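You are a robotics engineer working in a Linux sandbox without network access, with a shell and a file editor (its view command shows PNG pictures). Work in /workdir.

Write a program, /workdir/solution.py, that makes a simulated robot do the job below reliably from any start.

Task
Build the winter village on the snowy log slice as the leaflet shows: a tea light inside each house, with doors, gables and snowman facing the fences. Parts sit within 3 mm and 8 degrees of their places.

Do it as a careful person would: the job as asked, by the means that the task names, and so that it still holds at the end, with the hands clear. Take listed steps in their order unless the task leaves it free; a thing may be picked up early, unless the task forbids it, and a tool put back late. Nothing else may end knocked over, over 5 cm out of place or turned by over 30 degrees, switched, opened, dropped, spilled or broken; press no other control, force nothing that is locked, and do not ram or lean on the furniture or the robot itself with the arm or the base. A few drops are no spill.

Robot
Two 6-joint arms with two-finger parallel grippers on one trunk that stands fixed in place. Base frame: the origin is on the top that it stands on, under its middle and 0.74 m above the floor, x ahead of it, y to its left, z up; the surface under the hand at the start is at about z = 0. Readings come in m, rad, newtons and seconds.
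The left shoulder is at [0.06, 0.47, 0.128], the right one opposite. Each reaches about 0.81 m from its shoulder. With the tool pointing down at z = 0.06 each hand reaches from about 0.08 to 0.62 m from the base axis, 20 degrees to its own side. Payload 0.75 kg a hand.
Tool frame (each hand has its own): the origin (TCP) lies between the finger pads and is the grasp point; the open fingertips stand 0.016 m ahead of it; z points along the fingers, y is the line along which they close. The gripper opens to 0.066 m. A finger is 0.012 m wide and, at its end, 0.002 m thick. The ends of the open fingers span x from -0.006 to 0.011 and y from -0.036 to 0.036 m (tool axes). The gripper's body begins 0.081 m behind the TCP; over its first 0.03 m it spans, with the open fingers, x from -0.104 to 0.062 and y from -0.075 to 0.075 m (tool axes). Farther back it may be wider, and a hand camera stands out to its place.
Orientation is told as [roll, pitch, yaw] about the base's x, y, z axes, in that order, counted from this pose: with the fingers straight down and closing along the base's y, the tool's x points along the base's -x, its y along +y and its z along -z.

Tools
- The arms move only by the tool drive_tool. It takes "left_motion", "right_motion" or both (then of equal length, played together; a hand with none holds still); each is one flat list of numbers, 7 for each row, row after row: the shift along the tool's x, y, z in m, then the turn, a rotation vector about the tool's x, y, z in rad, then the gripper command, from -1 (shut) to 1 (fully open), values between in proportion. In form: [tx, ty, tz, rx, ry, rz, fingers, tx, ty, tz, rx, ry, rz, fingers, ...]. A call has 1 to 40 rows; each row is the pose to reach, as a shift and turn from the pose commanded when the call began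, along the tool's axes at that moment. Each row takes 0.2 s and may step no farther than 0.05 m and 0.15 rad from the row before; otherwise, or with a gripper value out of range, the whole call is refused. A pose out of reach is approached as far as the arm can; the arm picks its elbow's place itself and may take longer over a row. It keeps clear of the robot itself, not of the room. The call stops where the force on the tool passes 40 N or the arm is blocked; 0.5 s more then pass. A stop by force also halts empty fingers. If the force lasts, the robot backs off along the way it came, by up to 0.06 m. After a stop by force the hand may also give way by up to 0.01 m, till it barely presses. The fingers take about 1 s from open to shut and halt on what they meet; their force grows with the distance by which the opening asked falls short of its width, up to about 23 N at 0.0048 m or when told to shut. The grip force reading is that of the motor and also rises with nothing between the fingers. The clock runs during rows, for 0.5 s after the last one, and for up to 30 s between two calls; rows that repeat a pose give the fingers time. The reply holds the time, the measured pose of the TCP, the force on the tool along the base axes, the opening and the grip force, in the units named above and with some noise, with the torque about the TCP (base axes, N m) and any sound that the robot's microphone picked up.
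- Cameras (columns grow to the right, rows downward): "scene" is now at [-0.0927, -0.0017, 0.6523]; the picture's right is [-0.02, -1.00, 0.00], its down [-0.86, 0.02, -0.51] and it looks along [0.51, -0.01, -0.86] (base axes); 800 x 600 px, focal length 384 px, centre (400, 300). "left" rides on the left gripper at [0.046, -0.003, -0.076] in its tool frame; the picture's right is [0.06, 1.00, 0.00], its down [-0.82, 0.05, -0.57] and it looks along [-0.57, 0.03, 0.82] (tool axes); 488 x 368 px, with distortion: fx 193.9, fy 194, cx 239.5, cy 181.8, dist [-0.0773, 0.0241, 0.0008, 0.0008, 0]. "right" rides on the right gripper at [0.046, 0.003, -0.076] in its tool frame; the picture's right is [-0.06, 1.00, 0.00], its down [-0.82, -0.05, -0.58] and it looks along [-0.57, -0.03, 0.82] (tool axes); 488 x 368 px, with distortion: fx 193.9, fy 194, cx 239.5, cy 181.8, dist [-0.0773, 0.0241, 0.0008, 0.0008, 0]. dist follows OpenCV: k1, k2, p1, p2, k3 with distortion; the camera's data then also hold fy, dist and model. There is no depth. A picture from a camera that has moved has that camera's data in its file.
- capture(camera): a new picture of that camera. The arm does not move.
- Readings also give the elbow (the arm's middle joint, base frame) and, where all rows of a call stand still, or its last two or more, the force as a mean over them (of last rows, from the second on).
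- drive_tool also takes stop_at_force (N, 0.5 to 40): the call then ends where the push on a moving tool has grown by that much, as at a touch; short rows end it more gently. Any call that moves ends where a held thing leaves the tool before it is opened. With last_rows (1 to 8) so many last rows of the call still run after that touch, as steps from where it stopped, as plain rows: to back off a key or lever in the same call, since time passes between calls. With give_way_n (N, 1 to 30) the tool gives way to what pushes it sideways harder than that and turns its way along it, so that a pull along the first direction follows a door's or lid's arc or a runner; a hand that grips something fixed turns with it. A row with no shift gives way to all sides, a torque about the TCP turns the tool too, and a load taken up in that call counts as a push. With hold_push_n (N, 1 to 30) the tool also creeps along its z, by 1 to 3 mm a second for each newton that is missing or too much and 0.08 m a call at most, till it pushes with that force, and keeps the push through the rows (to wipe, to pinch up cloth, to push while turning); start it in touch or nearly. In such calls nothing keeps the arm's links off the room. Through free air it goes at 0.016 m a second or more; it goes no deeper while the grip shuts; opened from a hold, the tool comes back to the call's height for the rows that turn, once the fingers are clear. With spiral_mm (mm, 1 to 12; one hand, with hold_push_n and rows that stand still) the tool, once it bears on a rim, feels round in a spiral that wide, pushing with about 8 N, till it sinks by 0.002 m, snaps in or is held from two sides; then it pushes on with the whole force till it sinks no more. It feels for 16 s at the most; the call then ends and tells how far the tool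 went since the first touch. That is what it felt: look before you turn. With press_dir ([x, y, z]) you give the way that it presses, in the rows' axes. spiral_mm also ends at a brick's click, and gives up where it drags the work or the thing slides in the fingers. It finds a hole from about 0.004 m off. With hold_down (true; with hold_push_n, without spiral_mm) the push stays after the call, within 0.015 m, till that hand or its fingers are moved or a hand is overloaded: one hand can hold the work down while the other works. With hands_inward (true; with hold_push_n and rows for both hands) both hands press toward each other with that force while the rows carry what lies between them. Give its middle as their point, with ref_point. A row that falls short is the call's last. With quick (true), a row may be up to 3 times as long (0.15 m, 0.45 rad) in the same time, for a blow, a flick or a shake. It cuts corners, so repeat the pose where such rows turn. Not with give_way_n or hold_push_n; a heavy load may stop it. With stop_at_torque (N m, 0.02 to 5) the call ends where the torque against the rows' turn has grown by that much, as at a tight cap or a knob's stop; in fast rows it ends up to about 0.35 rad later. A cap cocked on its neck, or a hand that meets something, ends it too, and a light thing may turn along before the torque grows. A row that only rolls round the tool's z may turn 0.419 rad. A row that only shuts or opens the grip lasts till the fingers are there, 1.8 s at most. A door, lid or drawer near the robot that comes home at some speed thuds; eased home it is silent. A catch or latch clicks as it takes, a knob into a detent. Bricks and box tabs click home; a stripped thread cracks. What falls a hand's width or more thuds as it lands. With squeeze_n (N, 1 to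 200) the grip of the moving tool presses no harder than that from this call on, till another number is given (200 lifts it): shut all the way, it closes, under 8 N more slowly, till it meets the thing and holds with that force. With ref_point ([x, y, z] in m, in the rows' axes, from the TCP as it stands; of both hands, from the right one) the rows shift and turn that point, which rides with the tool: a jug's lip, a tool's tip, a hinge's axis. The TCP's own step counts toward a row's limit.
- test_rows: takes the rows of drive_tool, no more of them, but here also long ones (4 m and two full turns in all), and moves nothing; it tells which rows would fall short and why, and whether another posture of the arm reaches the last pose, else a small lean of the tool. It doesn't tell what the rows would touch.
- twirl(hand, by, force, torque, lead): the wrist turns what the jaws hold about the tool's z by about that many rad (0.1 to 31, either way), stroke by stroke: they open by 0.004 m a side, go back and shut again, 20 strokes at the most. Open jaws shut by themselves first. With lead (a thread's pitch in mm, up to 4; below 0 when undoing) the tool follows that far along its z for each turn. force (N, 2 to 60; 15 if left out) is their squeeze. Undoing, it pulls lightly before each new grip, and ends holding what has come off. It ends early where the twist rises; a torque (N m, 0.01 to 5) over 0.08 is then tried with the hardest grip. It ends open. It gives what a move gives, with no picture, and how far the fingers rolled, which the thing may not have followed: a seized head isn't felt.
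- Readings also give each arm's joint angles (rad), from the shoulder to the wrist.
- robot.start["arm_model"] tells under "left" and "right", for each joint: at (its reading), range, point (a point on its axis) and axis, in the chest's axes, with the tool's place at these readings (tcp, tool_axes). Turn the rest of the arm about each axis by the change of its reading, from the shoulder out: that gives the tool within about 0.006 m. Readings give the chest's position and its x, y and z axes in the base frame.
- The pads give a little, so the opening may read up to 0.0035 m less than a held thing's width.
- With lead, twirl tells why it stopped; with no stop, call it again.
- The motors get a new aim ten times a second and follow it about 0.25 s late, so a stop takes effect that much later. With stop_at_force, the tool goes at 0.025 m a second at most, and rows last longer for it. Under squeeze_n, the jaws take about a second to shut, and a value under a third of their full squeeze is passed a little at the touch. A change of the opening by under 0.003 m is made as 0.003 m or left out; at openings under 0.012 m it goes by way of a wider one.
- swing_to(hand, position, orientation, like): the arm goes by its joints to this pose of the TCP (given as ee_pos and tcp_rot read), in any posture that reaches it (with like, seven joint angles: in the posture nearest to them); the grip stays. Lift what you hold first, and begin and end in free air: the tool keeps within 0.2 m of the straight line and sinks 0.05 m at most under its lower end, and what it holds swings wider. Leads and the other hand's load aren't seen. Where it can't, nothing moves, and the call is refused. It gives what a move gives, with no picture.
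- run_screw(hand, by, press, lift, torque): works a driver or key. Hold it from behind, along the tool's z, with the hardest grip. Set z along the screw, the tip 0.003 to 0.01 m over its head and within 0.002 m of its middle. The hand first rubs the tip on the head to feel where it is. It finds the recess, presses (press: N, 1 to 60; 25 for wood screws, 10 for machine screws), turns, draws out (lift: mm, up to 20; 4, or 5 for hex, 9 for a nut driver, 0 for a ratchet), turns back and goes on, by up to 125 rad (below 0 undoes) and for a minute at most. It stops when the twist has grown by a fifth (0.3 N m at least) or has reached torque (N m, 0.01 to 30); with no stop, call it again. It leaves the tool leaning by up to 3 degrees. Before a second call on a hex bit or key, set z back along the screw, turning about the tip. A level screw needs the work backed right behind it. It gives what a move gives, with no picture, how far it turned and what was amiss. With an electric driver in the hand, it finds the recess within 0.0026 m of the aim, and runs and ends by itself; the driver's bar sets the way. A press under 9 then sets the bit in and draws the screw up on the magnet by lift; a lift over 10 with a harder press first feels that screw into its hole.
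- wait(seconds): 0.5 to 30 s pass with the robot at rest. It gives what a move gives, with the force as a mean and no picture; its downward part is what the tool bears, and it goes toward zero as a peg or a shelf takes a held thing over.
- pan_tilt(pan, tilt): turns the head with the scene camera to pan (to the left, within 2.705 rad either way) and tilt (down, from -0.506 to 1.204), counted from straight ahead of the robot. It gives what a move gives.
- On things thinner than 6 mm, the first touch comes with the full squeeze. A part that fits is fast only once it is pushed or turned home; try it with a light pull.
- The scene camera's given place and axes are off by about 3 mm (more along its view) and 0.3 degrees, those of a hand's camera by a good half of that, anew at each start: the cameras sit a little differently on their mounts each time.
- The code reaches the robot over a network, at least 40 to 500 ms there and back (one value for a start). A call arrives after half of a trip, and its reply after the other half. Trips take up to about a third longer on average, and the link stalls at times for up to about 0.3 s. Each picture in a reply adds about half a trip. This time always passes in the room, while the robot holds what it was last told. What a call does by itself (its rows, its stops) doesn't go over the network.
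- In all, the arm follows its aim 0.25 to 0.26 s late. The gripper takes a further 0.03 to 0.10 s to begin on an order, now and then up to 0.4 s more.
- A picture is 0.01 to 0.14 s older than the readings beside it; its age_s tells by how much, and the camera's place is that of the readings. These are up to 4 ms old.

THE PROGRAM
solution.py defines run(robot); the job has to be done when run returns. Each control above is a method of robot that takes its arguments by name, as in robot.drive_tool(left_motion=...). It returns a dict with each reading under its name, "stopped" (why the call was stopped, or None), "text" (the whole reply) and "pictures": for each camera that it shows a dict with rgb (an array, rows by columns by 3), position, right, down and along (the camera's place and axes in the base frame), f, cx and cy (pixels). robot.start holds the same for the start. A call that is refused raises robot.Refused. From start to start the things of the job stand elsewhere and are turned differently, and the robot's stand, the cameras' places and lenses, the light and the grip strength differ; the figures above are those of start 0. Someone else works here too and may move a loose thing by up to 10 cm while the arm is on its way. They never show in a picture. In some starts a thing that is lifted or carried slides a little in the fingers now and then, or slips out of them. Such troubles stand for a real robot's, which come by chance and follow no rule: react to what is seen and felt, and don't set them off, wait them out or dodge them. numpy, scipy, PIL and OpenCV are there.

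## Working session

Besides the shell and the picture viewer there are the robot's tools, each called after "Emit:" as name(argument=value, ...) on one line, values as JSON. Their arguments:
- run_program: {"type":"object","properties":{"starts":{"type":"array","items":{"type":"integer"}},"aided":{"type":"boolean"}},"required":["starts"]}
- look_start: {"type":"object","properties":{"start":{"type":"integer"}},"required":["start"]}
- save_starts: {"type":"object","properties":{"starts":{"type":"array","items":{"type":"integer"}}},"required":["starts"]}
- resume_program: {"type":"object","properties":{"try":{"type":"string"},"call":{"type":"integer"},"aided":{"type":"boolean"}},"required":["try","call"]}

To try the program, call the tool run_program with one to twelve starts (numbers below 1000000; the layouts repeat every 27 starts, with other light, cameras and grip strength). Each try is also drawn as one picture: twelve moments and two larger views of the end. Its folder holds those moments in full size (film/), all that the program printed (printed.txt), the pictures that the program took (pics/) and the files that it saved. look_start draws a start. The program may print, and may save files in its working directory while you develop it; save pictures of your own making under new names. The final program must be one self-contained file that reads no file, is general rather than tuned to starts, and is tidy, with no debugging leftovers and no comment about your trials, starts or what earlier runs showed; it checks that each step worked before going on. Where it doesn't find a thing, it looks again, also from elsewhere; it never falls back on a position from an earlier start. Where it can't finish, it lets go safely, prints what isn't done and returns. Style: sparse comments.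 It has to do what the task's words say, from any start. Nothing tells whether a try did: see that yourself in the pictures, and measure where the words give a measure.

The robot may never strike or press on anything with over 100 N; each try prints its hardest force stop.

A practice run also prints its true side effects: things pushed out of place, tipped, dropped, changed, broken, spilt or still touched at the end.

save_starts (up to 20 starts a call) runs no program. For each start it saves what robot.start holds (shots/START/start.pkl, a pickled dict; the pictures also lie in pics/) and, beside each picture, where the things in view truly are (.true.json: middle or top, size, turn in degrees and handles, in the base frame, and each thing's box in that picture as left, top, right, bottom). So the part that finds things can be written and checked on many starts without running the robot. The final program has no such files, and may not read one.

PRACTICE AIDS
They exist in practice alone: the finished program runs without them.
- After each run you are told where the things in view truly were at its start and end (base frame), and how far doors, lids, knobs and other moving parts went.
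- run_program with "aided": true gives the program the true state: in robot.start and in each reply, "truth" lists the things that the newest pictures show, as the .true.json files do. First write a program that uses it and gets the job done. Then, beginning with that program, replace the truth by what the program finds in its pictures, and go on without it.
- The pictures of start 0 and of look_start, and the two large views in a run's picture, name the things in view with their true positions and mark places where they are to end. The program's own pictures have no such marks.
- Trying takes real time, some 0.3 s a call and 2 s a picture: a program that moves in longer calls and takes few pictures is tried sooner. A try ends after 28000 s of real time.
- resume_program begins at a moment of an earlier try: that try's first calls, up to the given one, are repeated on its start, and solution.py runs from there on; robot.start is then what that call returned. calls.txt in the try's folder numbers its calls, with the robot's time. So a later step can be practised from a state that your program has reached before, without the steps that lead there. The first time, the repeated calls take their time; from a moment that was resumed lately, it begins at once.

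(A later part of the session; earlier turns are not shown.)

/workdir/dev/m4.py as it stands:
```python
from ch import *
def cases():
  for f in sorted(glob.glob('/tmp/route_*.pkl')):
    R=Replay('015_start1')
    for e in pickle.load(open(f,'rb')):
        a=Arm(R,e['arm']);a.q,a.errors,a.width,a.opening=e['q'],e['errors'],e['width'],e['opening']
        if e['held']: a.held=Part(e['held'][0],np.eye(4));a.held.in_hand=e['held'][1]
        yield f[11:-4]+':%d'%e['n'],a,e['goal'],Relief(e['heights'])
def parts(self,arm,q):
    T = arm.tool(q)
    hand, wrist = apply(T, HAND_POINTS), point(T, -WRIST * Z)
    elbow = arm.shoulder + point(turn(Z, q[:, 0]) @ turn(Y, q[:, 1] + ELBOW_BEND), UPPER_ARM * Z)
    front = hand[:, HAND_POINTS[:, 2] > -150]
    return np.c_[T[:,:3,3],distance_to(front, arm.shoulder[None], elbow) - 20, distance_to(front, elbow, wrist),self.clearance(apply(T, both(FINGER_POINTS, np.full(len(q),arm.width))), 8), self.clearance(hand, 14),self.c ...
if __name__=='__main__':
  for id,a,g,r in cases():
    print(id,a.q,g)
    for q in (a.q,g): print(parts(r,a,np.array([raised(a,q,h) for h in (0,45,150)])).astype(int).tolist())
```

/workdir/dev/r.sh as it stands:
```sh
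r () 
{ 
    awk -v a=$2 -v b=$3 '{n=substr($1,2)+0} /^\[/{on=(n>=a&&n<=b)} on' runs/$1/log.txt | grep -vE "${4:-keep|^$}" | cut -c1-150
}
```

```bash
cd /workdir; source dev/r.sh; r 018_start3 80 92; echo; r 018_start3 362 378; r 018_start3 410 470 'keep|settle|cal'; echo; r 018_start3 625 700 'keep|settle|cal|lower'; grep "fence" runs/018_start3/log.txt | grep "keep\|found"
```

```text
[80] lower 2 12.50 4.89 5.60 True [389.1 11.6]
[82] hold tea light [0.3 0.3 -0.0 0.1 -0.7 -0.0] 0.55 [0.7 0.3 -0.4 0.7 -3.6 -0.2] 0.56 33.80
[82] village [329.0 0.5 43.0 0.0 0.1 -0.1] 0.91
[82] PECK tea light 0 [0.4 0.2 -0.0 -0.3 -0.3 0.3] [389.0 12.4] 4 [0.1 -0.9 0.5 0.2 0.1 -0.3]
[86] village [328.5 1.0 41.7 0.0 0.1 -0.1] 0.92
[86] SEATED tea light [0.1 0.0 -1.2 -0.4 -0.5 0.0] 0.82 [-0.2 0.4 -0.1 -0.0 -0.0 0.0] 0.81
[86] PLAN 2 tea light 5.81 True left 47.00 49.00 <199.9 411.8 27.1 yaw -82.4 tilt 30.0> <346.3 -85.2 58.7 yaw 89.9 tilt 30.0>
[88] look tea light [0.3 -0.5 0.4 0.0 -0.0 0.1] 0.86 0.86 64.17
[89] settle [0.2 -0.8 1.3 -0.1 0.2 -0.1] [-3.0 -4.9 0.0 0.0 0.0 0.0] [2.8 10.0 2.8 0.8 -0.9 0.0]
[90] look tea light [0.1 -0.1 0.6 0.0 0.0 0.0] 0.85 0.85 78.57
Setback: a pose is out of reach

[364] village [329.8 0.9 43.3 0.2 -0.1 -0.6] 0.70
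[364] SEATED tower [-0.2 0.2 -4.0 5.6 -0.3 1.2] 0.55 [-0.4 1.3 -0.6 -0.7 -0.1 -0.1] 0.69
[364] PLAN 10 spire 5.48 True right 51.00 43.00 <448.9 -190.4 31.3 yaw 92.0 tilt 7.3> <396.8 -38.5 134.9 yaw 89.3 tilt 7.0>
[367] look spire [-0.4 0.4 0.4 -0.0 0.0 2.2] 0.69 0.69 117.14
[368] settle [1.1 2.3 1.8 0.4 -0.3 0.1] [0.0 0.0 0.0 7.3 -9.9 0.0] [3.4 18.2 2.7 4.6 -6.1 -3.5]
[369] settle [0.8 1.4 2.7 0.2 -0.2 0.2] [0.0 -8.2 0.0 3.8 0.0 0.0] [1.3 16.6 1.9 5.6 -7.0 -4.1]
[370] settle [0.0 0.6 2.5 -0.1 -0.0 0.2] [0.0 -4.7 0.0 0.0 0.0 0.0] [2.1 -20.9 1.7 3.2 0.2 -0.4]
[371] look spire [-0.2 -0.2 0.4 0.0 -0.0 0.2] 0.67 0.67 154.10
[372] settle [1.2 -0.6 -3.4 -0.5 0.1 0.2] [0.0 7.2 0.0 -5.8 -6.7 0.0] [2.4 20.9 1.3 0.4 -1.2 -2.6]
[373] settle [-0.2 0.3 -0.2 -0.1 0.3 -0.2] [0.0 0.0 0.0 0.0 0.0 0.0] [2.2 18.7 2.6 -1.6 -5.4 1.7]
[374] grip spire [-0.7 0.7 0.2 -0.5 -0.1 0.1] 28.60 29
[376] hold spire [-0.7 0.1 -0.0 -0.8 -0.7 -0.1] 0.55 [-0.8 0.1 0.2 -1.0 -0.7 -0.1] 0.54 28.60
[376] PLAN 10 spire 1.82 True right 29.60 43.60 <447.4 -192.7 53.8 yaw 94.5 tilt 6.7> <396.7 -39.8 134.9 yaw 89.2 tilt 6.3>
Setback: stopped in row 6 (right hand): the held thing left the tool; the commanded pose is now the measured one
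[415] find village 0.60 <329.0 -0.3 42.4 yaw 0.1 tilt 0.0>
[415] SEATED red roof [0.2 0.4 1.2 0.8 -0.4 -0.2] 0.58 [0.2 0.4 1.0 0.7 -0.2 -0.2] 0.58
[415] SEATED white roof [1.4 1.0 1.5 0.1 -0.5 1.2] 0.61 [1.5 0.8 0.8 0.2 -0.1 0.9] 0.60
[415] SEATED blue roof [0.4 0.2 1.2 1.1 -0.3 -0.2] 0.61 [0.4 0.3 0.8 0.4 -0.1 -0.3] 0.60
[415] SEATED tower [-0.6 -0.2 -2.7 0.4 0.6 -0.2] 0.66 [-0.5 -0.3 -1.5 0.5 -0.1 -0.3] 0.62
[415] found spire <446.0 -197.2 12.0 yaw -87.7 tilt 0.0>
[415] clutter 441
[415] PLAN 10 spire 5.54 True right 51.00 43.00 <447.6 -197.1 31.3 yaw 2.3 tilt 7.5> <398.0 -43.0 133.2 yaw -0.3 tilt 7.6>
[417] look spire [-0.3 0.7 0.4 0.0 0.0 1.9] 0.68 0.68 111.97
[420] look spire [-1.1 0.5 0.9 -0.0 0.0 0.2] 0.67 0.67 170.81
[423] grip spire [-0.5 -0.9 0.1 0.2 0.0 -0.3] 28.60 29
[425] hold spire [-0.6 0.2 -0.4 0.1 -0.7 0.3] 0.49 [-0.7 -0.5 0.2 1.1 -0.2 1.6] 0.47 28.60
[425] PLAN 10 spire 1.85 True right 29.60 43.60 <443.2 -197.1 54.7 yaw 3.8 tilt 6.9> <397.1 -43.2 132.8 yaw 0.0 tilt 6.9>
Setback: stopped in row 7 (right hand): the held thing left the tool; the commanded pose is now the measured one
[430] find village 0.71 <328.5 -0.5 42.0 yaw -0.1 tilt 0.0>
[460] find village 0.64 <329.1 -0.1 42.2 yaw -0.0 tilt 0.0>
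[460] SEATED red roof [-0.0 0.4 1.9 0.1 -0.7 0.1] 0.58 [0.1 0.3 1.2 0.4 -0.3 0.3] 0.57
[460] SEATED white roof [0.8 1.3 1.5 1.3 -0.2 0.3] 0.59 [0.9 1.1 0.7 0.6 -0.0 -0.4] 0.57
[460] SEATED blue roof [0.1 0.2 1.9 -1.4 -0.7 -0.4] 0.66 [0.5 -0.4 1.0 -1.0 -0.3 -0.6] 0.63
[460] SEATED tower [-0.6 -0.3 -3.0 -0.1 0.6 0.0] 0.67 [-0.5 0.0 -0.9 -0.3 -0.3 0.2] 0.60
[460] found spire <425.8 -192.6 12.0 yaw 48.4 tilt 0.0>
[460] clutter 311
[460] PLAN 10 spire 5.50 True right 51.00 43.00 <428.7 -189.3 30.5 yaw 48.4 tilt 7.5> <396.3 -46.1 132.8 yaw -89.8 tilt 7.2>
[462] look spire [-1.2 0.2 0.2 -0.0 0.0 -0.6] 0.58 0.58 104.27
[464] look spire [-0.1 0.4 0.8 0.0 0.0 -0.1] 0.68 0.68 153.73
[467] grip spire [-1.6 -1.3 -1.0 0.4 -0.4 0.0] 28.60 29
[469] hold spire [0.2 0.4 -0.0 -0.1 -0.0 -0.4] 0.52 [0.1 0.6 0.3 -0.4 0.2 -1.0] 0.54 28.60
[469] PLAN 10 spire 2.00 True right 29.60 43.60 <423.5 -191.5 53.6 yaw 47.8 tilt 8.4> <395.9 -44.7 131.9 yaw -90.2 tilt 7.6>

[627] village [329.0 0.7 43.5 0.2 0.1 0.1] 0.56
[627] orient snowman 0.00 <307.9 22.7 33.4 yaw 170.2 tilt 0.9>
[629] look snowman [1.3 -0.4 -0.1 0.0 -0.0 0.1] 0.45 0.45 145.98
[629] orient snowman -2.86 <309.2 22.3 33.3 yaw -9.8 tilt 0.9>
[631] look snowman [1.5 1.6 0.1 0.0 0.0 4.7] 0.41 0.41 144.69
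[631] orient snowman -53.40 <310.8 24.0 33.4 yaw 0.9 tilt 0.9>
[631] SEATED snowman [0.4 0.5 0.2 0.1 -0.3 2.9] 0.50 [0.2 0.4 0.1 -0.1 0.0 2.6] 0.49
[631] PLAN 16 fence 2.98 True right 26.00 18.00 <208.5 -345.0 46.2 yaw 90.3 tilt 7.6> <257.0 50.1 68.6 yaw 90.1 tilt 7.7>
[633] look fence [-0.7 2.8 0.1 -0.0 -0.0 -6.6] 0.30 0.30 126.00
Setback: the fence is no longer where it was
[637] find village 0.66 <328.8 -0.4 42.0 yaw -0.3 tilt 0.0>
[671] find village 0.58 <329.1 -0.1 42.3 yaw -0.0 tilt 0.0>
[671] SEATED red roof [0.1 0.3 1.4 0.7 0.1 0.1] 0.61 [0.2 0.3 1.1 0.6 0.0 0.1] 0.61
[671] SEATED white roof [1.3 1.0 2.0 0.9 -0.1 0.9] 0.60 [1.4 0.9 1.1 0.6 0.1 0.8] 0.59
[671] SEATED blue roof [0.4 0.1 1.5 0.9 0.1 -0.2] 0.61 [0.4 0.1 1.0 0.3 0.1 -0.3] 0.61
[671] SEATED spire [-0.2 -1.7 1.1 0.8 1.2 -1.1] 0.62 [-0.3 -1.3 0.5 0.0 0.2 -1.0] 0.58
[671] SEATED green fir [-0.5 0.8 2.9 -1.4 0.3 0.5] 0.53 [-0.2 -0.3 0.2 0.0 0.1 0.1] 0.49
[671] SEATED green fir [-0.3 -0.1 2.6 0.0 -0.2 -1.1] 0.62 [-0.1 -0.4 0.4 0.3 0.1 -0.0] 0.60
[671] SEATED teal fir [0.2 -0.4 0.1 -0.4 0.1 0.5] 0.58 [0.1 -0.3 0.0 -0.0 0.0 0.1] 0.57
[671] SEATED lamp [0.1 -0.3 -0.5 -0.4 0.0 0.8] 0.56 [0.0 -0.1 -0.1 -0.1 -0.0 0.1] 0.57
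[671] SEATED snowman [-0.1 0.0 -0.2 -0.3 0.6 2.5] 0.46 [0.0 0.0 -0.1 -0.1 0.2 2.2] 0.46
[671] found fence <209.1 -346.4 12.0 yaw -0.0 tilt 0.0>
[671] clutter 452
[671] PLAN 16 fence 3.10 True right 26.00 18.00 <209.1 -348.0 46.8 yaw -90.0 tilt 7.5> <257.1 49.5 67.2 yaw 90.0 tilt 7.5>
[673] look fence [1.7 0.8 0.2 -0.0 -0.0 -1.0] 0.41 0.41 117.46
[675] look fence [0.7 0.2 0.2 -0.0 -0.0 -0.2] 0.40 0.40 144.43
[678] grip fence [-0.1 0.7 0.7 -0.6 0.2 0.2] 3.20 4
[680] hold fence [0.3 0.2 -0.2 0.1 0.7 -0.5] 0.62 [0.9 -0.0 -1.9 -3.2 1.1 0.8] 0.53 3.00
[680] PLAN 16 fence 1.59 True right 4.00 18.00 <209.6 -347.5 71.8 yaw -91.2 tilt 8.0> <257.3 49.5 67.7 yaw 89.5 tilt 8.4>
[682] hold fence [0.2 -0.3 -0.0 0.4 0.2 0.5] 0.50 [0.5 -0.3 -0.5 0.4 0.9 0.8] 0.52 3.00
[682] village [329.0 1.5 42.9 0.1 0.1 0.3] 0.50
[687] hold fence [0.2 -0.2 -0.1 0.3 0.3 0.4] 0.59 [0.7 -0.2 -1.3 0.4 1.0 0.7] 0.59 3.00
[687] village [329.1 1.2 43.4 0.1 0.1 0.1] 0.46
[693] hold fence [-0.3 -0.1 -0.1 0.1 0.2 -0.0] 0.47 [0.7 -0.0 -1.1 0.5 3.2 0.0] 0.48 3.00
[693] village [329.1 1.5 43.0 0.0 0.2 0.1] 0.39
[693] PECK fence 0 [0.3 -0.3 0.0 -0.1 0.3 -0.2] [257.1 48.8] 10 [-0.8 0.5 0.8 -0.2 0.1 0.9]
[697] village [329.7 1.4 42.6 -0.1 -0.1 0.4] 0.49
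[697] SEATED fence [-0.6 1.1 1.2 1.4 0.4 0.7] 0.50 [-0.4 0.7 0.1 -0.1 0.0 0.6] 0.47
Setback: no way to bring the fence to its place
[38] found fence <208.9 -256.0 31.4 yaw 12.0 tilt 166.5>
[38] found fence <210.5 -345.9 12.0 yaw 0.4 tilt 0.0>
[129] keep fence 0.46 278.98
[129] keep fence 0.35 543.18
[415] keep fence 0.43 239.59
[415] keep fence 0.38 415.70
[460] keep fence 0.43 160.95
[460] keep fence 0.39 370.17
[671] keep fence 0.44 262.25
[671] found fence <209.1 -346.4 12.0 yaw -0.0 tilt 0.0>
[735] keep fence 0.43 257.13
[735] keep fence 0.34 659.86
[770] keep fence 0.41 344.36
[770] keep fence 0.36 699.46
[797] keep fence 0.43 151.61
[797] keep fence 0.28 532.34
```

```bash
cd /workdir; source dev/r.sh; r 018_start17 400 490 'keep|settle|cal|SEATED .* roof'; tail -12 runs/018_start17/calls.txt | cut -c1-200; echo; r 018_start23 160 560 'keep|settle|cal|lower|village'
```

```text
[402] look green fir [2.2 0.6 -0.1 -0.0 0.0 -1.0] 0.47 0.47 37.43
[404] look green fir [-0.6 -0.4 0.3 -0.0 0.0 0.8] 0.55 0.55 61.81
[407] grip green fir [-1.2 -0.5 -0.2 0.1 0.3 -0.5] 34.80 35
[409] hold green fir [-0.5 -0.5 -0.2 -0.2 0.1 -0.1] 0.47 [0.6 -0.3 -3.8 0.4 -1.3 -0.4] 0.57 34.80
[409] PLAN 11 green fir 7.16 True left 35.80 44.80 <276.5 217.0 73.6 yaw 22.7 tilt 37.9> <406.2 69.0 67.3 yaw -135.3 tilt 36.4>
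[411] hold green fir [0.1 0.2 -0.2 0.0 0.1 0.1] 0.62 [0.2 0.2 -0.4 -0.0 0.2 -0.0] 0.62 34.80
[411] village [328.4 0.7 42.9 0.4 -0.0 -0.1] 0.72
[414] hold green fir [0.1 0.2 -0.2 0.1 0.0 0.1] 0.58 [0.2 0.1 -0.3 1.0 -0.1 1.4] 0.58 34.80
[414] village [328.7 0.8 42.5 0.2 -0.0 -0.1] 0.64
[417] lower 2 3.12 -0.03 5.30 True [403.9 68.6]
[418] lower 11 3.12 0.57 1.40 False [404.3 68.3]
[419] lower 2 5.75 0.68 7.00 True [403.9 67.7]
[420] lower 11 5.75 7.20 0.10 False [403.5 68.8]
[421] lower 1 8.37 7.70 4.40 True [403.5 68.8]
[423] hold green fir [-0.1 0.1 0.2 -0.7 0.2 1.2] 0.49 [2.3 0.1 -1.3 0.1 9.1 1.9] 0.50 34.80
[423] village [328.4 1.1 42.2 0.4 0.1 -0.2] 0.48
[423] PECK green fir 0 [0.6 -0.1 -0.1 0.3 0.3 1.9] [404.4 69.4] 10 [-0.9 -0.9 2.5 -0.9 -0.7 -2.1]
[427] village [328.4 1.5 42.5 0.4 0.0 -0.2] 0.64
[427] SEATED green fir [0.4 0.4 2.8 0.4 -1.2 -4.5] 0.61 [-0.3 -0.1 0.3 -0.1 -0.1 -0.3] 0.48
[429] look green fir [-0.3 -0.6 0.1 0.0 0.0 -0.2] 0.53 0.53 23.05
[429] SEATED green fir [0.5 0.5 2.9 0.4 -1.0 -6.4] 0.57 [-0.2 -0.2 0.3 -0.1 -0.0 -0.0] 0.44
[431] look green fir [-0.0 -2.2 0.2 -0.0 0.0 0.5] 0.43 0.43 28.08
[431] SEATED green fir [0.5 0.6 2.7 -1.1 0.3 -6.8] 0.58 [-0.0 0.0 0.3 -0.2 0.1 0.1] 0.45
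Setback: the green fir does not sit in its place
[435] find village 0.66 <328.5 -0.2 42.0 yaw -0.1 tilt 0.0>
[469] find village 0.64 <328.8 0.1 42.2 yaw 0.1 tilt 0.0>
[469] SEATED spire [1.2 0.6 1.7 -0.1 1.3 -0.4] 0.60 [1.0 0.6 1.1 -0.0 0.3 -0.8] 0.58
[469] found green fir <560.9 226.8 24.2 yaw -68.7 tilt 104.4>
[469] clutter 346
[469] SEATED green fir [-0.5 0.4 4.6 -1.8 0.2 -7.2] 0.49 [-0.2 -0.7 0.2 0.0 -0.0 0.0] 0.48
[469] PLAN 12 green fir 33.46 False left 38.00 30.00 <567.1 237.7 29.6 yaw 34.1 tilt 44.1> <361.8 324.7 41.5 yaw 28.3 tilt 42.9>
[471] look green fir [1.0 -2.4 -0.0 0.3 -2.3 -1.7] 0.49 0.49 42.56
[474] look green fir [0.9 -0.1 -0.1 0.3 -0.8 0.6] 0.42 0.42 50.35
[477] grip green fir [-0.2 1.8 -0.3 -0.5 -0.0 -0.1] 15.30 16
[479] hold green fir [1.0 -0.1 0.4 -0.0 0.4 -0.1] 0.42 [0.4 -0.2 2.5 0.6 2.7 2.1] 0.46 15.30
[479] PLAN 12 green fir 23.82 False left 16.30 30.30 <568.6 233.6 53.6 yaw 31.5 tilt 45.6> <392.0 420.7 29.7 yaw 48.4 tilt 41.7>
Setback: no free way for the hand
Setback: no free way for the hand
Setback: no free way for the hand
Setback: no free way for the hand
Not done: the green fir (left).
Not done: the teal fir (right).
Not done: the lamp (lamp).
Not done: the snowman (snowman).
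Not done: the fence (left slot).
Not done: the fence (right slot).
476 875.6 s drive_tool
477 877.6 s drive_tool
478 877.8 s capture
479 885.3 s drive_tool
480 891.7 s drive_tool
481 897.6 s drive_tool
482 903.8 s drive_tool
483 909.1 s drive_tool
484 910.6 s drive_tool
485 912.2 s drive_tool
486 916.1 s drive_tool
487 917.9 s drive_tool

[166] look white house [-0.0 -0.0 0.2 0.1 -0.0 -0.0] 0.75 0.75 251.02
[166] orient white house 0.00 <414.9 455.8 24.3 yaw -9.6 tilt 89.1>
[168] look white house [-0.7 0.1 0.1 -0.9 -0.0 0.1] 0.84 0.84 216.63
[168] orient white house -2700.85 <414.3 455.9 24.7 yaw -9.7 tilt 89.9>
[168] PLAN 4 white house 26.76 False left 66.00 62.00 <419.3 484.8 34.8 yaw 80.2 tilt 7.4> <421.1 486.2 34.1 yaw 80.0 tilt 7.5>
[170] look white house [0.7 0.1 0.3 -0.3 0.1 -0.1] 0.87 0.87 166.23
[172] look white house [-0.1 0.1 -0.3 -0.0 -0.0 -0.1] 0.87 0.87 202.74
[175] grip white house [-0.5 -0.5 0.0 0.2 0.0 0.2] 47.30 48
[177] hold white house [-0.0 0.2 0.0 0.3 -0.0 0.1] 0.85 [0.8 0.1 -0.9 0.3 -1.7 0.1] 0.68 47.30
[177] PLAN 4 white house 24.44 False left 48.30 62.30 <417.1 485.0 57.9 yaw 80.1 tilt 7.9> <421.2 485.7 34.2 yaw 80.1 tilt 7.5>
[179] hold white house [-0.0 0.2 0.0 0.2 -0.0 0.1] 0.85 [0.8 0.1 -0.9 0.3 -1.7 0.2] 0.69 47.30
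[187] look white house [0.2 0.5 0.1 -1.3 -0.1 -0.1] 0.88 0.88 168.88
[187] orient white house 0.00 <414.8 457.3 24.8 yaw -9.8 tilt 90.3>
[189] look white house [-0.2 0.3 0.3 0.4 -0.1 0.1] 0.84 0.84 214.03
[189] orient white house -2605.78 <414.6 457.6 25.0 yaw -9.8 tilt 89.9>
[189] PLAN 4 white house 29.26 False left 66.00 62.00 <419.8 486.5 35.0 yaw 79.9 tilt 7.4> <421.1 486.2 34.1 yaw 80.0 tilt 7.5>
[191] look white house [0.1 -0.2 -0.1 -0.4 0.1 -0.2] 0.88 0.88 164.99
[194] look white house [0.3 -0.1 -0.1 0.0 0.0 0.1] 0.87 0.87 206.41
[197] grip white house [1.0 -0.6 -1.1 0.1 0.0 0.0] 47.30 48
[199] hold white house [-0.3 0.3 -0.2 0.2 0.0 0.1] 0.85 [0.3 0.2 -1.0 0.4 -1.4 0.1] 0.75 47.30
[199] PLAN 4 white house 26.94 False left 48.30 62.30 <417.6 487.2 56.1 yaw 79.8 tilt 7.9> <421.5 486.7 32.7 yaw 80.1 tilt 7.4>
[201] hold white house [-0.3 0.2 -0.2 0.2 0.0 0.1] 0.85 [0.3 0.1 -1.0 0.5 -1.4 0.2] 0.74 47.30
[209] look white house [0.4 0.5 -0.6 -1.4 -0.5 -0.2] 0.85 0.85 170.95
[209] orient white house 0.00 <414.0 457.8 24.9 yaw -8.0 tilt 90.2>
[211] look white house [-0.1 -0.1 -0.2 0.1 -1.4 -0.0] 0.84 0.84 213.87
[211] orient white house -2641.04 <413.9 457.7 24.6 yaw -9.4 tilt 89.9>
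[211] PLAN 4 white house 31.76 False left 66.00 62.00 <418.9 486.6 34.7 yaw 80.4 tilt 7.4> <421.1 486.2 34.1 yaw 80.0 tilt 7.5>
[213] look white house [0.4 -0.2 0.2 -0.4 0.2 -0.1] 0.88 0.88 163.78
[215] look white house [0.1 0.2 0.1 -0.0 -0.3 -0.1] 0.87 0.87 201.74
[218] grip white house [1.3 -0.6 -1.2 0.7 0.2 -0.3] 47.30 48
[220] hold white house [0.1 0.3 0.1 0.4 -0.1 -0.3] 0.84 [0.6 0.1 -0.6 0.8 -1.1 -0.0] 0.77 47.30
[220] PLAN 4 white house 29.44 False left 48.30 62.30 <417.6 487.7 56.3 yaw 79.8 tilt 7.8> <421.7 487.4 32.7 yaw 79.7 tilt 7.4>
[222] hold white house [0.1 0.3 0.1 0.4 -0.0 -0.2] 0.84 [0.6 0.2 -0.6 0.6 -1.1 -0.2] 0.75 47.30
[230] look white house [0.1 0.1 0.1 -0.2 -0.1 -0.1] 0.85 0.85 169.60
[230] orient white house 0.00 <415.1 458.1 24.5 yaw -9.5 tilt 90.3>
[232] look white house [-0.6 0.0 0.0 0.4 -0.1 0.3] 0.84 0.84 215.77
[232] orient white house -2677.74 <414.6 458.1 24.4 yaw -9.2 tilt 89.9>
[232] PLAN 4 white house 34.26 False left 66.00 62.00 <419.6 487.0 34.5 yaw 80.4 tilt 7.4> <421.1 486.2 34.1 yaw 80.0 tilt 7.5>
[234] look white house [0.4 0.0 0.3 -0.5 -0.0 -0.3] 0.87 0.87 163.00
[236] look white house [0.0 -0.1 0.1 0.0 -0.0 -0.0] 0.87 0.87 203.59
[239] grip white house [-0.3 -0.3 -1.0 0.3 -0.3 0.6] 47.30 48
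[241] hold white house [0.2 0.2 0.2 0.3 -0.1 0.4] 0.84 [0.8 0.1 -0.7 0.6 -1.5 0.6] 0.72 47.30
[241] PLAN 4 white house 31.94 False left 48.30 62.30 <417.6 487.1 56.0 yaw 80.8 tilt 8.4> <421.3 486.0 33.2 yaw 80.4 tilt 7.8>
[243] hold white house [0.2 0.2 0.2 0.2 -0.0 0.4] 0.84 [0.8 0.1 -0.7 0.6 -1.4 0.7] 0.72 47.30
[251] look white house [0.8 0.4 -0.5 -1.5 -1.8 -0.5] 0.86 0.86 169.30
[251] orient white house 0.00 <415.4 457.8 25.0 yaw -9.4 tilt 90.1>
[253] look white house [-0.7 -0.1 -0.5 0.2 -0.2 0.1] 0.83 0.83 214.39
[253] orient white house -2591.01 <414.8 457.7 24.5 yaw -9.4 tilt 89.9>
[253] PLAN 4 white house 36.76 False left 66.00 62.00 <419.8 486.6 34.5 yaw 80.3 tilt 7.4> <421.1 486.2 34.1 yaw 80.0 tilt 7.5>
[255] look white house [1.0 0.2 0.5 -0.4 -0.2 -0.1] 0.87 0.87 165.22
[257] look white house [-0.5 0.1 -0.3 0.0 0.2 -0.1] 0.87 0.87 204.10
[259] grip white house [-0.3 0.2 0.9 -0.1 -0.0 -0.1] 47.30 48
[261] hold white house [-0.0 0.2 -0.1 -0.1 -0.0 -0.1] 0.84 [0.7 0.1 -1.0 0.1 -1.6 0.1] 0.71 47.30
[261] PLAN 4 white house 34.44 False left 48.30 62.30 <418.8 487.3 58.5 yaw 79.9 tilt 7.8> <421.3 486.0 34.9 yaw 79.9 tilt 7.5>
[263] hold white house [-0.0 0.2 -0.1 -0.1 -0.0 -0.1] 0.84 [0.8 0.3 -1.1 -0.2 -1.7 -0.2] 0.70 47.30
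[271] look white house [0.2 0.1 0.2 -0.5 -0.4 -0.1] 0.82 0.82 165.10
[271] orient white house 0.00 <414.2 456.8 25.2 yaw -8.5 tilt 89.5>
[273] look white house [0.2 1.0 -0.7 -0.6 -1.1 -0.0] 0.84 0.84 214.57
[273] orient white house -2579.18 <414.3 457.9 24.7 yaw -9.7 tilt 89.9>
[273] PLAN 4 white house 39.26 False left 66.00 62.00 <419.5 486.7 34.7 yaw 80.0 tilt 7.4> <421.1 486.2 34.1 yaw 80.0 tilt 7.5>
[275] look white house [0.5 -0.3 0.2 -0.4 0.0 -0.2] 0.88 0.88 163.59
[278] look white house [-0.1 0.1 -0.0 -0.1 -0.2 0.1] 0.87 0.87 203.09
[280] grip white house [-0.6 -0.1 0.5 0.0 -0.4 0.1] 47.30 48
[282] hold white house [-0.1 0.2 0.2 -0.1 -0.1 -0.0] 0.84 [0.7 0.4 -0.8 -0.6 -1.8 -0.4] 0.71 47.30
[282] PLAN 4 white house 36.93 False left 48.30 62.30 <417.4 486.6 58.5 yaw 79.9 tilt 8.2> <421.2 485.7 34.8 yaw 80.0 tilt 7.9>
[284] hold white house [-0.1 0.1 0.2 -0.0 -0.1 0.0] 0.84 [0.8 0.4 -0.9 -0.6 -1.9 -0.5] 0.70 47.30
[292] look white house [0.1 0.1 0.1 -0.5 -0.2 -0.1] 0.86 0.86 167.16
[292] orient white house 0.00 <414.7 457.6 24.7 yaw -9.4 tilt 90.2>
[294] look white house [-0.1 -0.4 -0.1 0.1 -0.4 0.1] 0.84 0.84 216.27
[294] orient white house -2682.80 <414.6 457.1 24.5 yaw -9.7 tilt 90.0>
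[294] PLAN 4 white house 41.76 False left 66.00 62.00 <419.7 486.0 34.5 yaw 80.1 tilt 7.5> <421.1 486.2 34.1 yaw 80.0 tilt 7.5>
[296] look white house [0.2 0.1 0.3 -0.3 -0.1 0.0] 0.87 0.87 167.64
[298] look white house [-0.1 0.2 -0.1 0.2 0.2 -0.0] 0.87 0.87 205.53
[301] grip white house [-0.2 0.3 -0.2 -0.2 -0.1 0.3] 47.30 48
[303] hold white house [-0.1 0.2 -0.1 0.0 0.2 0.2] 0.84 [0.7 0.2 -1.1 -0.0 -1.6 0.2] 0.69 47.30
[303] PLAN 4 white house 39.44 False left 48.30 62.30 <418.2 485.6 57.0 yaw 80.3 tilt 7.8> <421.2 485.9 33.8 yaw 80.2 tilt 7.4>
[305] hold white house [-0.1 0.2 -0.1 0.0 0.2 0.2] 0.84 [0.7 0.2 -1.1 -0.0 -1.6 0.2] 0.68 47.30
[313] look white house [0.1 0.4 -0.0 -1.1 -0.0 0.0] 0.87 0.87 171.45
[313] orient white house 0.00 <415.4 457.2 24.8 yaw -9.2 tilt 90.4>
[315] look white house [-0.1 -0.1 -0.3 0.3 -0.3 0.1] 0.83 0.83 214.75
[315] orient white house -2686.80 <415.4 457.1 24.4 yaw -9.4 tilt 90.0>
[315] PLAN 4 white house 44.26 False left 66.00 62.00 <420.4 486.0 34.4 yaw 80.2 tilt 7.5> <421.1 486.2 34.1 yaw 80.0 tilt 7.5>
[317] look white house [-0.0 0.1 0.4 -0.4 0.0 -0.1] 0.87 0.87 166.08
[320] look white house [0.3 0.2 0.1 0.1 -0.0 -0.2] 0.87 0.87 205.59
[322] grip white house [-0.7 -0.0 0.5 -0.2 -0.1 0.1] 47.30 48
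[324] hold white house [0.0 0.2 -0.0 0.1 -0.2 0.1] 0.84 [0.9 0.3 -1.1 -0.2 -2.0 -0.3] 0.70 47.30
[324] PLAN 4 white house 41.94 False left 48.30 62.30 <418.4 485.7 58.6 yaw 80.1 tilt 8.3> <421.2 485.7 34.6 yaw 80.1 tilt 7.8>
[326] hold white house [0.0 0.2 -0.0 0.2 -0.2 0.1] 0.85 [1.0 0.4 -1.1 -0.4 -2.1 -0.4] 0.69 47.30
[334] look white house [0.3 0.5 -0.2 -1.3 -0.3 -0.2] 0.86 0.86 167.98
[334] orient white house 0.00 <414.9 456.9 24.9 yaw -9.3 tilt 90.2>
[336] look white house [-0.3 -0.3 -0.3 0.2 -0.5 0.1] 0.84 0.84 213.79
[336] orient white house -2662.93 <414.7 456.6 24.4 yaw -9.7 tilt 89.9>
[336] PLAN 4 white house 46.76 False left 66.00 62.00 <419.8 485.5 34.5 yaw 80.0 tilt 7.4> <421.1 486.2 34.1 yaw 80.0 tilt 7.5>
[338] look white house [0.6 0.1 0.4 -0.4 0.2 -0.1] 0.87 0.87 164.69
[340] look white house [-0.2 -0.1 0.0 0.1 -0.1 -0.1] 0.87 0.87 203.20
[343] grip white house [0.3 -1.2 -1.1 0.5 -0.0 -0.1] 47.30 48
[345] hold white house [0.1 0.2 -0.1 0.5 0.0 -0.0] 0.84 [0.8 0.1 -0.9 0.8 -1.5 0.1] 0.74 47.30
[345] PLAN 4 white house 44.44 False left 48.30 62.30 <417.3 485.4 57.2 yaw 79.3 tilt 8.3> <421.4 486.4 32.9 yaw 80.0 tilt 7.5>
[347] hold white house [0.1 0.2 -0.0 0.4 0.0 -0.0] 0.84 [0.8 -0.1 -0.9 1.1 -1.5 0.5] 0.72 47.30
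[355] look white house [0.2 0.2 -0.0 -0.5 -0.3 -0.2] 0.85 0.85 171.31
[355] orient white house 0.00 <414.8 457.5 24.7 yaw -8.6 tilt 90.2>
[357] look white house [-0.1 -0.4 -0.1 0.1 -0.7 0.0] 0.84 0.84 213.25
[357] orient white house -2576.46 <414.7 457.2 24.6 yaw -9.3 tilt 89.9>
[357] PLAN 4 white house 49.26 False left 66.00 62.00 <419.7 486.1 34.6 yaw 80.4 tilt 7.4> <421.1 486.2 34.1 yaw 80.0 tilt 7.5>
[359] look white house [0.3 0.5 0.3 -0.4 0.3 -0.2] 0.88 0.88 165.45
[362] look white house [0.0 -0.3 -0.1 0.0 -0.2 -0.1] 0.87 0.87 206.56
[365] grip white house [0.4 0.1 -1.6 0.4 -0.2 -0.1] 47.30 48
[367] hold white house [-0.1 0.3 -0.1 0.3 -0.0 -0.2] 0.83 [0.5 0.2 -1.0 0.5 -1.5 -0.1] 0.74 47.30
[367] PLAN 4 white house 46.94 False left 48.30 62.30 <418.5 486.5 55.4 yaw 80.1 tilt 8.4> <421.4 486.2 32.4 yaw 79.8 tilt 7.7>
[369] hold white house [-0.2 0.3 -0.1 0.3 -0.0 -0.1] 0.83 [0.5 0.2 -0.9 0.5 -1.5 -0.1] 0.73 47.30
[377] look white house [0.5 0.3 -0.2 -1.1 -1.0 -0.4] 0.86 0.86 171.44
[377] orient white house 0.00 <415.4 457.4 24.9 yaw -9.9 tilt 90.2>
[379] look white house [-0.3 -0.3 0.2 0.2 -0.3 -0.0] 0.84 0.84 214.90
[379] orient white house -2761.07 <415.1 457.1 24.9 yaw -10.2 tilt 90.0>
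[379] PLAN 4 white house 51.76 False left 66.00 62.00 <420.4 485.9 35.0 yaw 79.7 tilt 7.5> <421.1 486.2 34.1 yaw 80.0 tilt 7.5>
[381] look white house [0.2 0.2 -0.1 -0.3 -0.0 0.1] 0.86 0.86 163.72
[383] look white house [0.0 0.1 0.1 0.0 -0.0 -0.0] 0.87 0.87 204.11
[387] grip white house [-1.1 -0.8 -1.0 0.0 -0.1 -0.1] 47.30 48
[389] hold white house [-0.5 0.3 0.0 -0.2 -0.2 0.1] 0.81 [-0.1 0.1 -0.5 -0.0 -0.8 0.4] 0.66 47.30
[389] PLAN 4 white house 49.44 False left 48.30 62.30 <417.9 484.8 56.9 yaw 79.9 tilt 8.0> <421.0 484.6 33.2 yaw 80.2 tilt 7.8>
[391] hold white house [-0.5 0.3 0.0 -0.2 -0.2 0.1] 0.81 [-0.2 0.3 -0.4 -0.3 -0.8 0.2] 0.67 47.30
[399] look white house [0.4 0.4 -0.2 -1.3 -0.7 -0.4] 0.87 0.87 168.90
[399] orient white house 0.00 <415.3 456.7 24.7 yaw -10.0 tilt 90.2>
[401] look white house [-0.6 -0.0 -0.3 0.4 -0.1 0.2] 0.84 0.84 214.60
[401] orient white house -2620.29 <414.8 456.7 24.3 yaw -9.8 tilt 89.8>
[401] PLAN 4 white house 54.26 False left 66.00 62.00 <419.9 485.5 34.4 yaw 79.9 tilt 7.4> <421.1 486.2 34.1 yaw 80.0 tilt 7.5>
[403] look white house [0.5 -0.2 0.4 -0.4 0.2 -0.1] 0.88 0.88 165.00
[406] look white house [-0.0 0.3 0.0 0.0 -0.0 -0.0] 0.87 0.87 205.39
[409] grip white house [1.2 -0.4 -0.3 0.3 0.2 0.2] 47.30 48
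[411] hold white house [0.2 0.3 -0.2 0.3 -0.1 0.0] 0.84 [0.7 0.1 -0.9 0.8 -1.1 0.3] 0.76 47.30
[411] PLAN 4 white house 51.94 False left 48.30 62.30 <418.5 487.2 56.6 yaw 80.2 tilt 7.8> <421.7 487.5 33.4 yaw 80.0 tilt 7.4>
[413] hold white house [0.2 0.2 -0.2 0.4 -0.0 0.0] 0.85 [0.7 0.1 -0.9 0.8 -1.1 0.2] 0.78 47.30
[421] look white house [0.2 0.2 -0.0 -0.4 -0.4 -0.2] 0.85 0.85 170.33
[421] orient white house 0.00 <414.6 456.7 24.8 yaw -9.0 tilt 90.2>
[423] look white house [0.0 -0.0 -0.1 0.1 -0.9 0.0] 0.83 0.83 213.97
[423] orient white house -2608.60 <414.7 456.7 24.6 yaw -9.9 tilt 90.0>
[423] PLAN 4 white house 56.76 False left 66.00 62.00 <419.9 485.5 34.6 yaw 79.8 tilt 7.5> <421.1 486.2 34.1 yaw 80.0 tilt 7.5>
[425] look white house [0.1 -0.1 0.4 -0.3 0.2 -0.1] 0.88 0.88 163.63
[427] look white house [0.0 0.5 0.0 0.0 -0.2 0.0] 0.86 0.86 203.64
[430] grip white house [-0.5 0.8 -0.5 -0.2 0.2 -0.1] 47.30 48
[432] hold white house [0.2 0.2 0.2 -0.1 0.0 0.0] 0.85 [0.8 0.2 -0.5 -0.1 -1.1 -0.1] 0.71 47.30
[432] PLAN 4 white house 54.45 False left 48.30 62.30 <418.9 485.7 57.3 yaw 79.6 tilt 7.6> <421.2 485.9 33.8 yaw 80.0 tilt 7.3>
[434] hold white house [0.2 0.1 0.2 -0.1 0.0 0.1] 0.85 [1.0 0.1 -0.8 0.1 -1.8 0.2] 0.68 47.30
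[442] look white house [0.6 0.4 -0.5 -1.4 -1.3 -0.3] 0.87 0.87 169.02
[442] orient white house 0.00 <414.5 458.0 25.0 yaw -9.0 tilt 90.3>
[444] look white house [-0.4 -0.1 -0.4 0.4 -0.5 0.2] 0.84 0.84 213.78
[444] orient white house -2581.97 <414.2 457.8 24.4 yaw -9.3 tilt 89.8>
[444] PLAN 4 white house 59.26 False left 66.00 62.00 <419.2 486.7 34.5 yaw 80.3 tilt 7.3> <421.1 486.2 34.1 yaw 80.0 tilt 7.5>
[446] look white house [0.6 0.4 0.3 -0.4 -0.0 -0.2] 0.88 0.88 164.67
[449] look white house [0.1 -0.2 0.0 -0.1 -0.0 -0.2] 0.87 0.87 205.76
[452] grip white house [0.4 -1.1 -1.2 0.5 0.1 -0.1] 47.30 48
[454] hold white house [-0.2 0.3 -0.2 0.4 0.0 0.2] 0.83 [0.6 0.1 -1.2 0.7 -1.7 0.3] 0.69 47.30
[454] PLAN 4 white house 56.94 False left 48.30 62.30 <417.3 487.6 56.6 yaw 79.9 tilt 7.7> <421.4 486.2 32.6 yaw 80.1 tilt 7.4>
[456] hold white house [-0.2 0.3 -0.2 0.4 0.0 0.1] 0.83 [0.6 0.1 -1.2 0.7 -1.7 0.3] 0.69 47.30
[464] look white house [0.1 0.4 0.1 -0.9 0.2 0.0] 0.87 0.87 171.50
[464] orient white house 0.00 <415.2 456.7 24.6 yaw -9.8 tilt 90.2>
[466] look white house [-0.5 -0.2 -0.1 0.3 0.2 0.2] 0.84 0.84 216.24
[466] orient white house -2655.92 <414.7 456.5 24.3 yaw -9.3 tilt 89.9>
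[466] PLAN 4 white house 61.76 False left 66.00 62.00 <419.7 485.4 34.4 yaw 80.3 tilt 7.4> <421.1 486.2 34.1 yaw 80.0 tilt 7.5>
[468] look white house [0.4 0.2 0.5 -0.4 -0.1 -0.2] 0.87 0.87 165.56
[470] look white house [-0.1 -0.0 0.1 -0.1 0.0 -0.1] 0.87 0.87 204.91
[472] grip white house [0.3 -1.0 -1.3 0.2 -0.1 -0.1] 47.30 48
[474] hold white house [-0.2 0.2 0.2 0.1 -0.1 0.1] 0.84 [0.4 0.1 -0.6 0.4 -1.6 0.2] 0.72 47.30
[474] PLAN 4 white house 59.44 False left 48.30 62.30 <416.9 486.3 55.8 yaw 79.8 tilt 7.9> <421.3 486.2 32.9 yaw 80.1 tilt 7.6>
[476] hold white house [-0.2 0.2 0.2 0.1 -0.1 0.1] 0.84 [0.4 0.1 -0.6 0.4 -1.6 0.3] 0.72 47.30
[484] look white house [0.1 0.1 0.3 -0.2 -0.3 -0.1] 0.87 0.87 170.15
[484] orient white house 0.00 <415.6 456.7 24.7 yaw -9.7 tilt 90.4>
[486] look white house [-0.6 -0.2 0.1 0.5 -0.0 0.1] 0.84 0.84 215.23
[486] orient white house -2621.45 <415.0 456.5 24.6 yaw -9.6 tilt 89.9>
[486] PLAN 4 white house 64.26 False left 66.00 62.00 <420.1 485.4 34.7 yaw 80.2 tilt 7.4> <421.1 486.2 34.1 yaw 80.0 tilt 7.5>
[488] look white house [-0.0 0.6 0.4 -0.2 0.1 -0.3] 0.87 0.87 164.58
[490] look white house [0.5 -1.0 0.2 -0.1 -0.3 0.1] 0.87 0.87 202.91
[493] grip white house [-0.3 -0.6 -0.6 0.2 -0.3 0.2] 47.30 48
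[495] hold white house [-0.5 0.2 0.2 0.1 0.0 0.2] 0.84 [0.4 -0.0 -0.9 0.5 -1.9 0.4] 0.68 47.30
[495] PLAN 4 white house 61.94 False left 48.30 62.30 <415.8 483.9 56.4 yaw 80.0 tilt 8.6> <421.2 485.4 33.8 yaw 80.2 tilt 7.7>
[497] hold white house [-0.5 0.2 0.3 0.1 0.1 0.2] 0.84 [0.4 0.1 -0.8 0.3 -1.8 0.3] 0.68 47.30
[505] look white house [-0.0 0.5 0.1 -1.2 0.6 0.1] 0.87 0.87 170.09
[505] orient white house 0.00 <414.1 457.4 24.7 yaw -9.4 tilt 90.3>
[507] look white house [0.2 -0.4 0.3 0.3 -0.2 0.1] 0.84 0.84 213.67
[507] orient white house -2690.17 <414.3 456.9 24.8 yaw -9.6 tilt 89.9>
[507] PLAN 4 white house 66.76 False left 66.00 62.00 <419.3 485.8 34.9 yaw 80.2 tilt 7.4> <421.1 486.2 34.1 yaw 80.0 tilt 7.5>
[509] look white house [0.3 0.2 0.3 -0.3 -0.1 -0.2] 0.88 0.88 164.71
[512] look white house [-0.5 0.0 -0.4 -0.0 0.2 -0.1] 0.87 0.87 202.52
[517] grip white house [-0.6 -0.3 -0.1 -0.2 -0.3 0.2] 47.30 48
[519] hold white house [0.3 0.2 0.2 0.1 0.1 0.1] 0.83 [1.0 0.1 -0.7 0.2 -1.4 0.3] 0.73 47.30
[519] PLAN 4 white house 64.44 False left 48.30 62.30 <417.3 486.0 60.1 yaw 80.2 tilt 8.2> <421.3 486.0 34.1 yaw 80.1 tilt 7.7>
[521] hold white house [0.3 0.2 0.2 0.1 0.1 0.1] 0.84 [1.0 0.2 -0.6 0.2 -1.4 0.3] 0.72 47.30
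[529] look white house [0.4 0.5 -0.2 -1.3 -0.5 -0.3] 0.87 0.87 166.99
[529] orient white house 0.00 <414.8 457.0 24.7 yaw -10.1 tilt 90.2>
[531] look white house [-0.9 -0.6 0.2 0.3 -0.0 -0.0] 0.84 0.84 214.89
[531] orient white house -2625.22 <413.9 456.4 24.8 yaw -10.1 tilt 89.9>
[531] PLAN 4 white house 69.26 False left 66.00 62.00 <419.3 485.2 34.9 yaw 79.5 tilt 7.4> <421.1 486.2 34.1 yaw 80.0 tilt 7.5>
[533] look white house [0.8 0.5 0.1 -0.4 0.0 0.2] 0.87 0.87 164.62
[535] look white house [0.1 0.1 -0.0 0.0 -0.1 -0.2] 0.87 0.87 202.48
[538] grip white house [0.3 0.5 -0.4 0.0 0.1 0.1] 47.30 48
[540] hold white house [0.1 0.2 0.2 0.1 -0.0 0.1] 0.84 [0.7 0.2 -0.7 0.2 -1.5 0.1] 0.73 47.30
[540] PLAN 4 white house 66.94 False left 48.30 62.30 <418.7 487.2 56.8 yaw 79.7 tilt 8.0> <421.4 486.5 33.8 yaw 80.1 tilt 7.4>
[542] hold white house [0.1 0.2 0.2 0.2 -0.0 0.1] 0.84 [0.7 0.0 -0.7 0.4 -1.5 0.4] 0.73 47.30
[550] look white house [0.2 0.4 -0.2 -1.1 -0.2 -0.1] 0.87 0.87 168.72
[550] orient white house 0.00 <415.5 458.0 24.7 yaw -9.1 tilt 90.2>
[552] look white house [-0.1 -0.4 -0.2 0.3 -0.3 -0.0] 0.84 0.84 213.97
[552] orient white house -2647.37 <415.5 457.6 24.4 yaw -9.4 tilt 89.9>
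Setback: no way to bring the white house to its place
```

```bash
cd /workdir/dev; cat cache2.py m12.py cache.py ch.py
```

```text
# replays a run and stores the arguments of every route that failed
import sys,os,pickle,importlib.util,copy,numpy as np
from dv import Replay,Done
run=sys.argv[1];os.makedirs('/tmp/rp',exist_ok=True);os.chdir('/tmp/rp')
sp=importlib.util.spec_from_file_location('prog',f'/workdir/runs/{run}/prog.py');P=importlib.util.module_from_spec(sp);sp.loader.exec_module(P)
R=Replay(run);E=[];P.note=lambda *a:None;P.print=lambda *a:None
rt=P.route
def route(arm,goal,relief):
    try: return rt(arm,goal,relief)
    except P.Setback:
        E.append(dict(n=R.i,arm=arm.name,q=arm.q,errors=arm.errors,width=arm.width,opening=arm.opening,held=(arm.held.kind,arm.held.in_hand) if arm.held else None,goal=goal,heights=relief.heights));raise
P.route=route
try: P._main(R)
except Done as e: print(e)
pickle.dump(E,open(f'/tmp/route_{run}.pkl','wb'));print(run,len(E))
from m4 import *
for id,a,g,r in cases():
    t=time.time()
    try: w=route(a,g,r);print(id,round(time.time()-t,1),[a.tool(q)[:3,3].round().astype(int).tolist() for q in w])
    except Setback as e: print(id,e,leeway(g),time.time()-t)
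# replays a run with its own program and stores the state at every hand picture
import sys,os,pickle,importlib.util,copy,numpy as np
from dv import Replay,Done
run=sys.argv[1];os.makedirs('/tmp/rp',exist_ok=True);os.chdir('/tmp/rp')
sp=importlib.util.spec_from_file_location('prog',f'/workdir/runs/{run}/prog.py');P=importlib.util.module_from_spec(sp);sp.loader.exec_module(P)
R=Replay(run);E=[];P.note=lambda *a:None;P.print=lambda *a:None
hv=P.Job.hand_view
def hand_view(self,arm):
    v=hv(self,arm);f=sys._getframe(1);who=[]
    while f and len(who)<3: who.append(f.f_code.co_name);f=f.f_back
    part=sys._getframe(1).f_locals.get('part') or arm.held;sc=self.scene
    E.append(dict(n=R.i,who=who,arm=arm.name,cam=v.T.copy(),tool=arm.tool(),q=arm.q,errors=arm.errors,width=arm.width,opening=arm.opening,tint=arm.tint,village=sc.village,
      parts=[(p.kind,p.T.copy()) for p in sc.parts],me=sc.parts.index(part) if part in sc.parts else None,built={i:sc.parts.index(p) for i,p in sc.built.items()},
      as_taken=part.as_taken if part else None,in_hand=part.in_hand if part else None,view=v,cal=[a.errors for a in self.arms]))
    if len(E)>20: e=E[-21];e['cam']=e.pop('view').T
    return v
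P.Job.hand_view=hand_view
try: P._main(R)
except Done as e: print(e)
for e in E:
    if 'view' in e: e['cam']=e.pop('view').T
    e['pic']=R.L[e['n']-1][2]['pictures'][e['arm']]
os.makedirs('/workdir/cache',exist_ok=True);pickle.dump(E,open(f'/workdir/cache/{run}.pkl','wb'));print(run,len(E),R.i,len(R.L))
from dv import *
def events(run): return pickle.load(open(f'/workdir/cache/{run}.pkl','rb'))
def allev(pat='*'):
    out=[]
    for f in sorted(glob.glob(f'/workdir/cache/{pat}.pkl')):
        for e in pickle.load(open(f,'rb')):
            e['run']=f.split('/')[-1][:-4];e['id']=e['run'].replace('_start','.')+':'+str(e['n']);e['kind']=e['parts'][e['me']][0] if e['me'] is not None else '';out.append(e)
    return out
def mkview(e):
    v=View(e['pic'],e['cam'],[apply(e['tool'],both(FINGER.quads,e['width']))]);v.classify(BOARD_POINTS,e['tint']);return v
_S=Scene()
def mkscene(e):
    import copy
    s=copy.copy(_S);s.village=e['village'];s.parts=[Part(k,T) for k,T in e['parts']];s.built={i:s.parts[j] for i,j in e['built'].items()}
    return s,(s.parts[e['me']] if e['me'] is not None else None)
def sheet(I,n=6,name='ov'):
    I=list(I);n=min(n,len(I));I+=[I[0]*0]*(-len(I)%n)
    cv2.imwrite(f'/workdir/pics/{name}.jpg',np.vstack([np.hstack(I[i:i+n]) for i in range(0,len(I),n)])[...,::-1])
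def tag(im,t): cv2.putText(im,t,(3,14),0,.45,(255,255,0),1);return im
```

```bash
cd /workdir/dev; export OMP_NUM_THREADS=1 OPENBLAS_NUM_THREADS=1; cat m4.py | head -14; (python cache2.py 018_start17; python cache.py 018_start17; python cache.py 018_start0;python cache.py 018_start7) > /tmp/a.txt 2>&1 & (python cache.py 018_start3; python cache.py 018_start8; python cache.py 018_start23) > /tmp/b.txt 2>&1; wait; cat /tmp/a.txt /tmp/b.txt; df -h /workdir | tail -1
```

```text
from ch import *
def cases():
  for f in sorted(glob.glob('/tmp/route_*.pkl')):
    R=Replay('015_start1')
    for e in pickle.load(open(f,'rb')):
        a=Arm(R,e['arm']);a.q,a.errors,a.width,a.opening=e['q'],e['errors'],e['width'],e['opening']
        if e['held']: a.held=Part(e['held'][0],np.eye(4));a.held.in_hand=e['held'][1]
        yield f[11:-4]+':%d'%e['n'],a,e['goal'],Relief(e['heights'])
def parts(self,arm,q):
    T = arm.tool(q)
    hand, wrist = apply(T, HAND_POINTS), point(T, -WRIST * Z)
    elbow = arm.shoulder + point(turn(Z, q[:, 0]) @ turn(Y, q[:, 1] + ELBOW_BEND), UPPER_ARM * Z)
    front = hand[:, HAND_POINTS[:, 2] > -150]
    return np.c_[T[:,:3,3],distance_to(front, arm.shoulder[None], elbow) - 20, distance_to(front, elbow, wrist),self.clearance(apply(T, both(FINGER_POINTS, np.full(len(q),arm.width))), 8), self.clearance(hand, 14),self.clearance(np.linspace(elbow, wrist, 8, axis=1), 55)].round()
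018_start17 5
018_start17 147 488 488
018_start0 196 702 702
018_start7 178 649 649
018_start3 261 799 799
018_start8 217 686 686
018_start23 226 662 662
/dev/vda        252G  5.1G   77G   7% /
```

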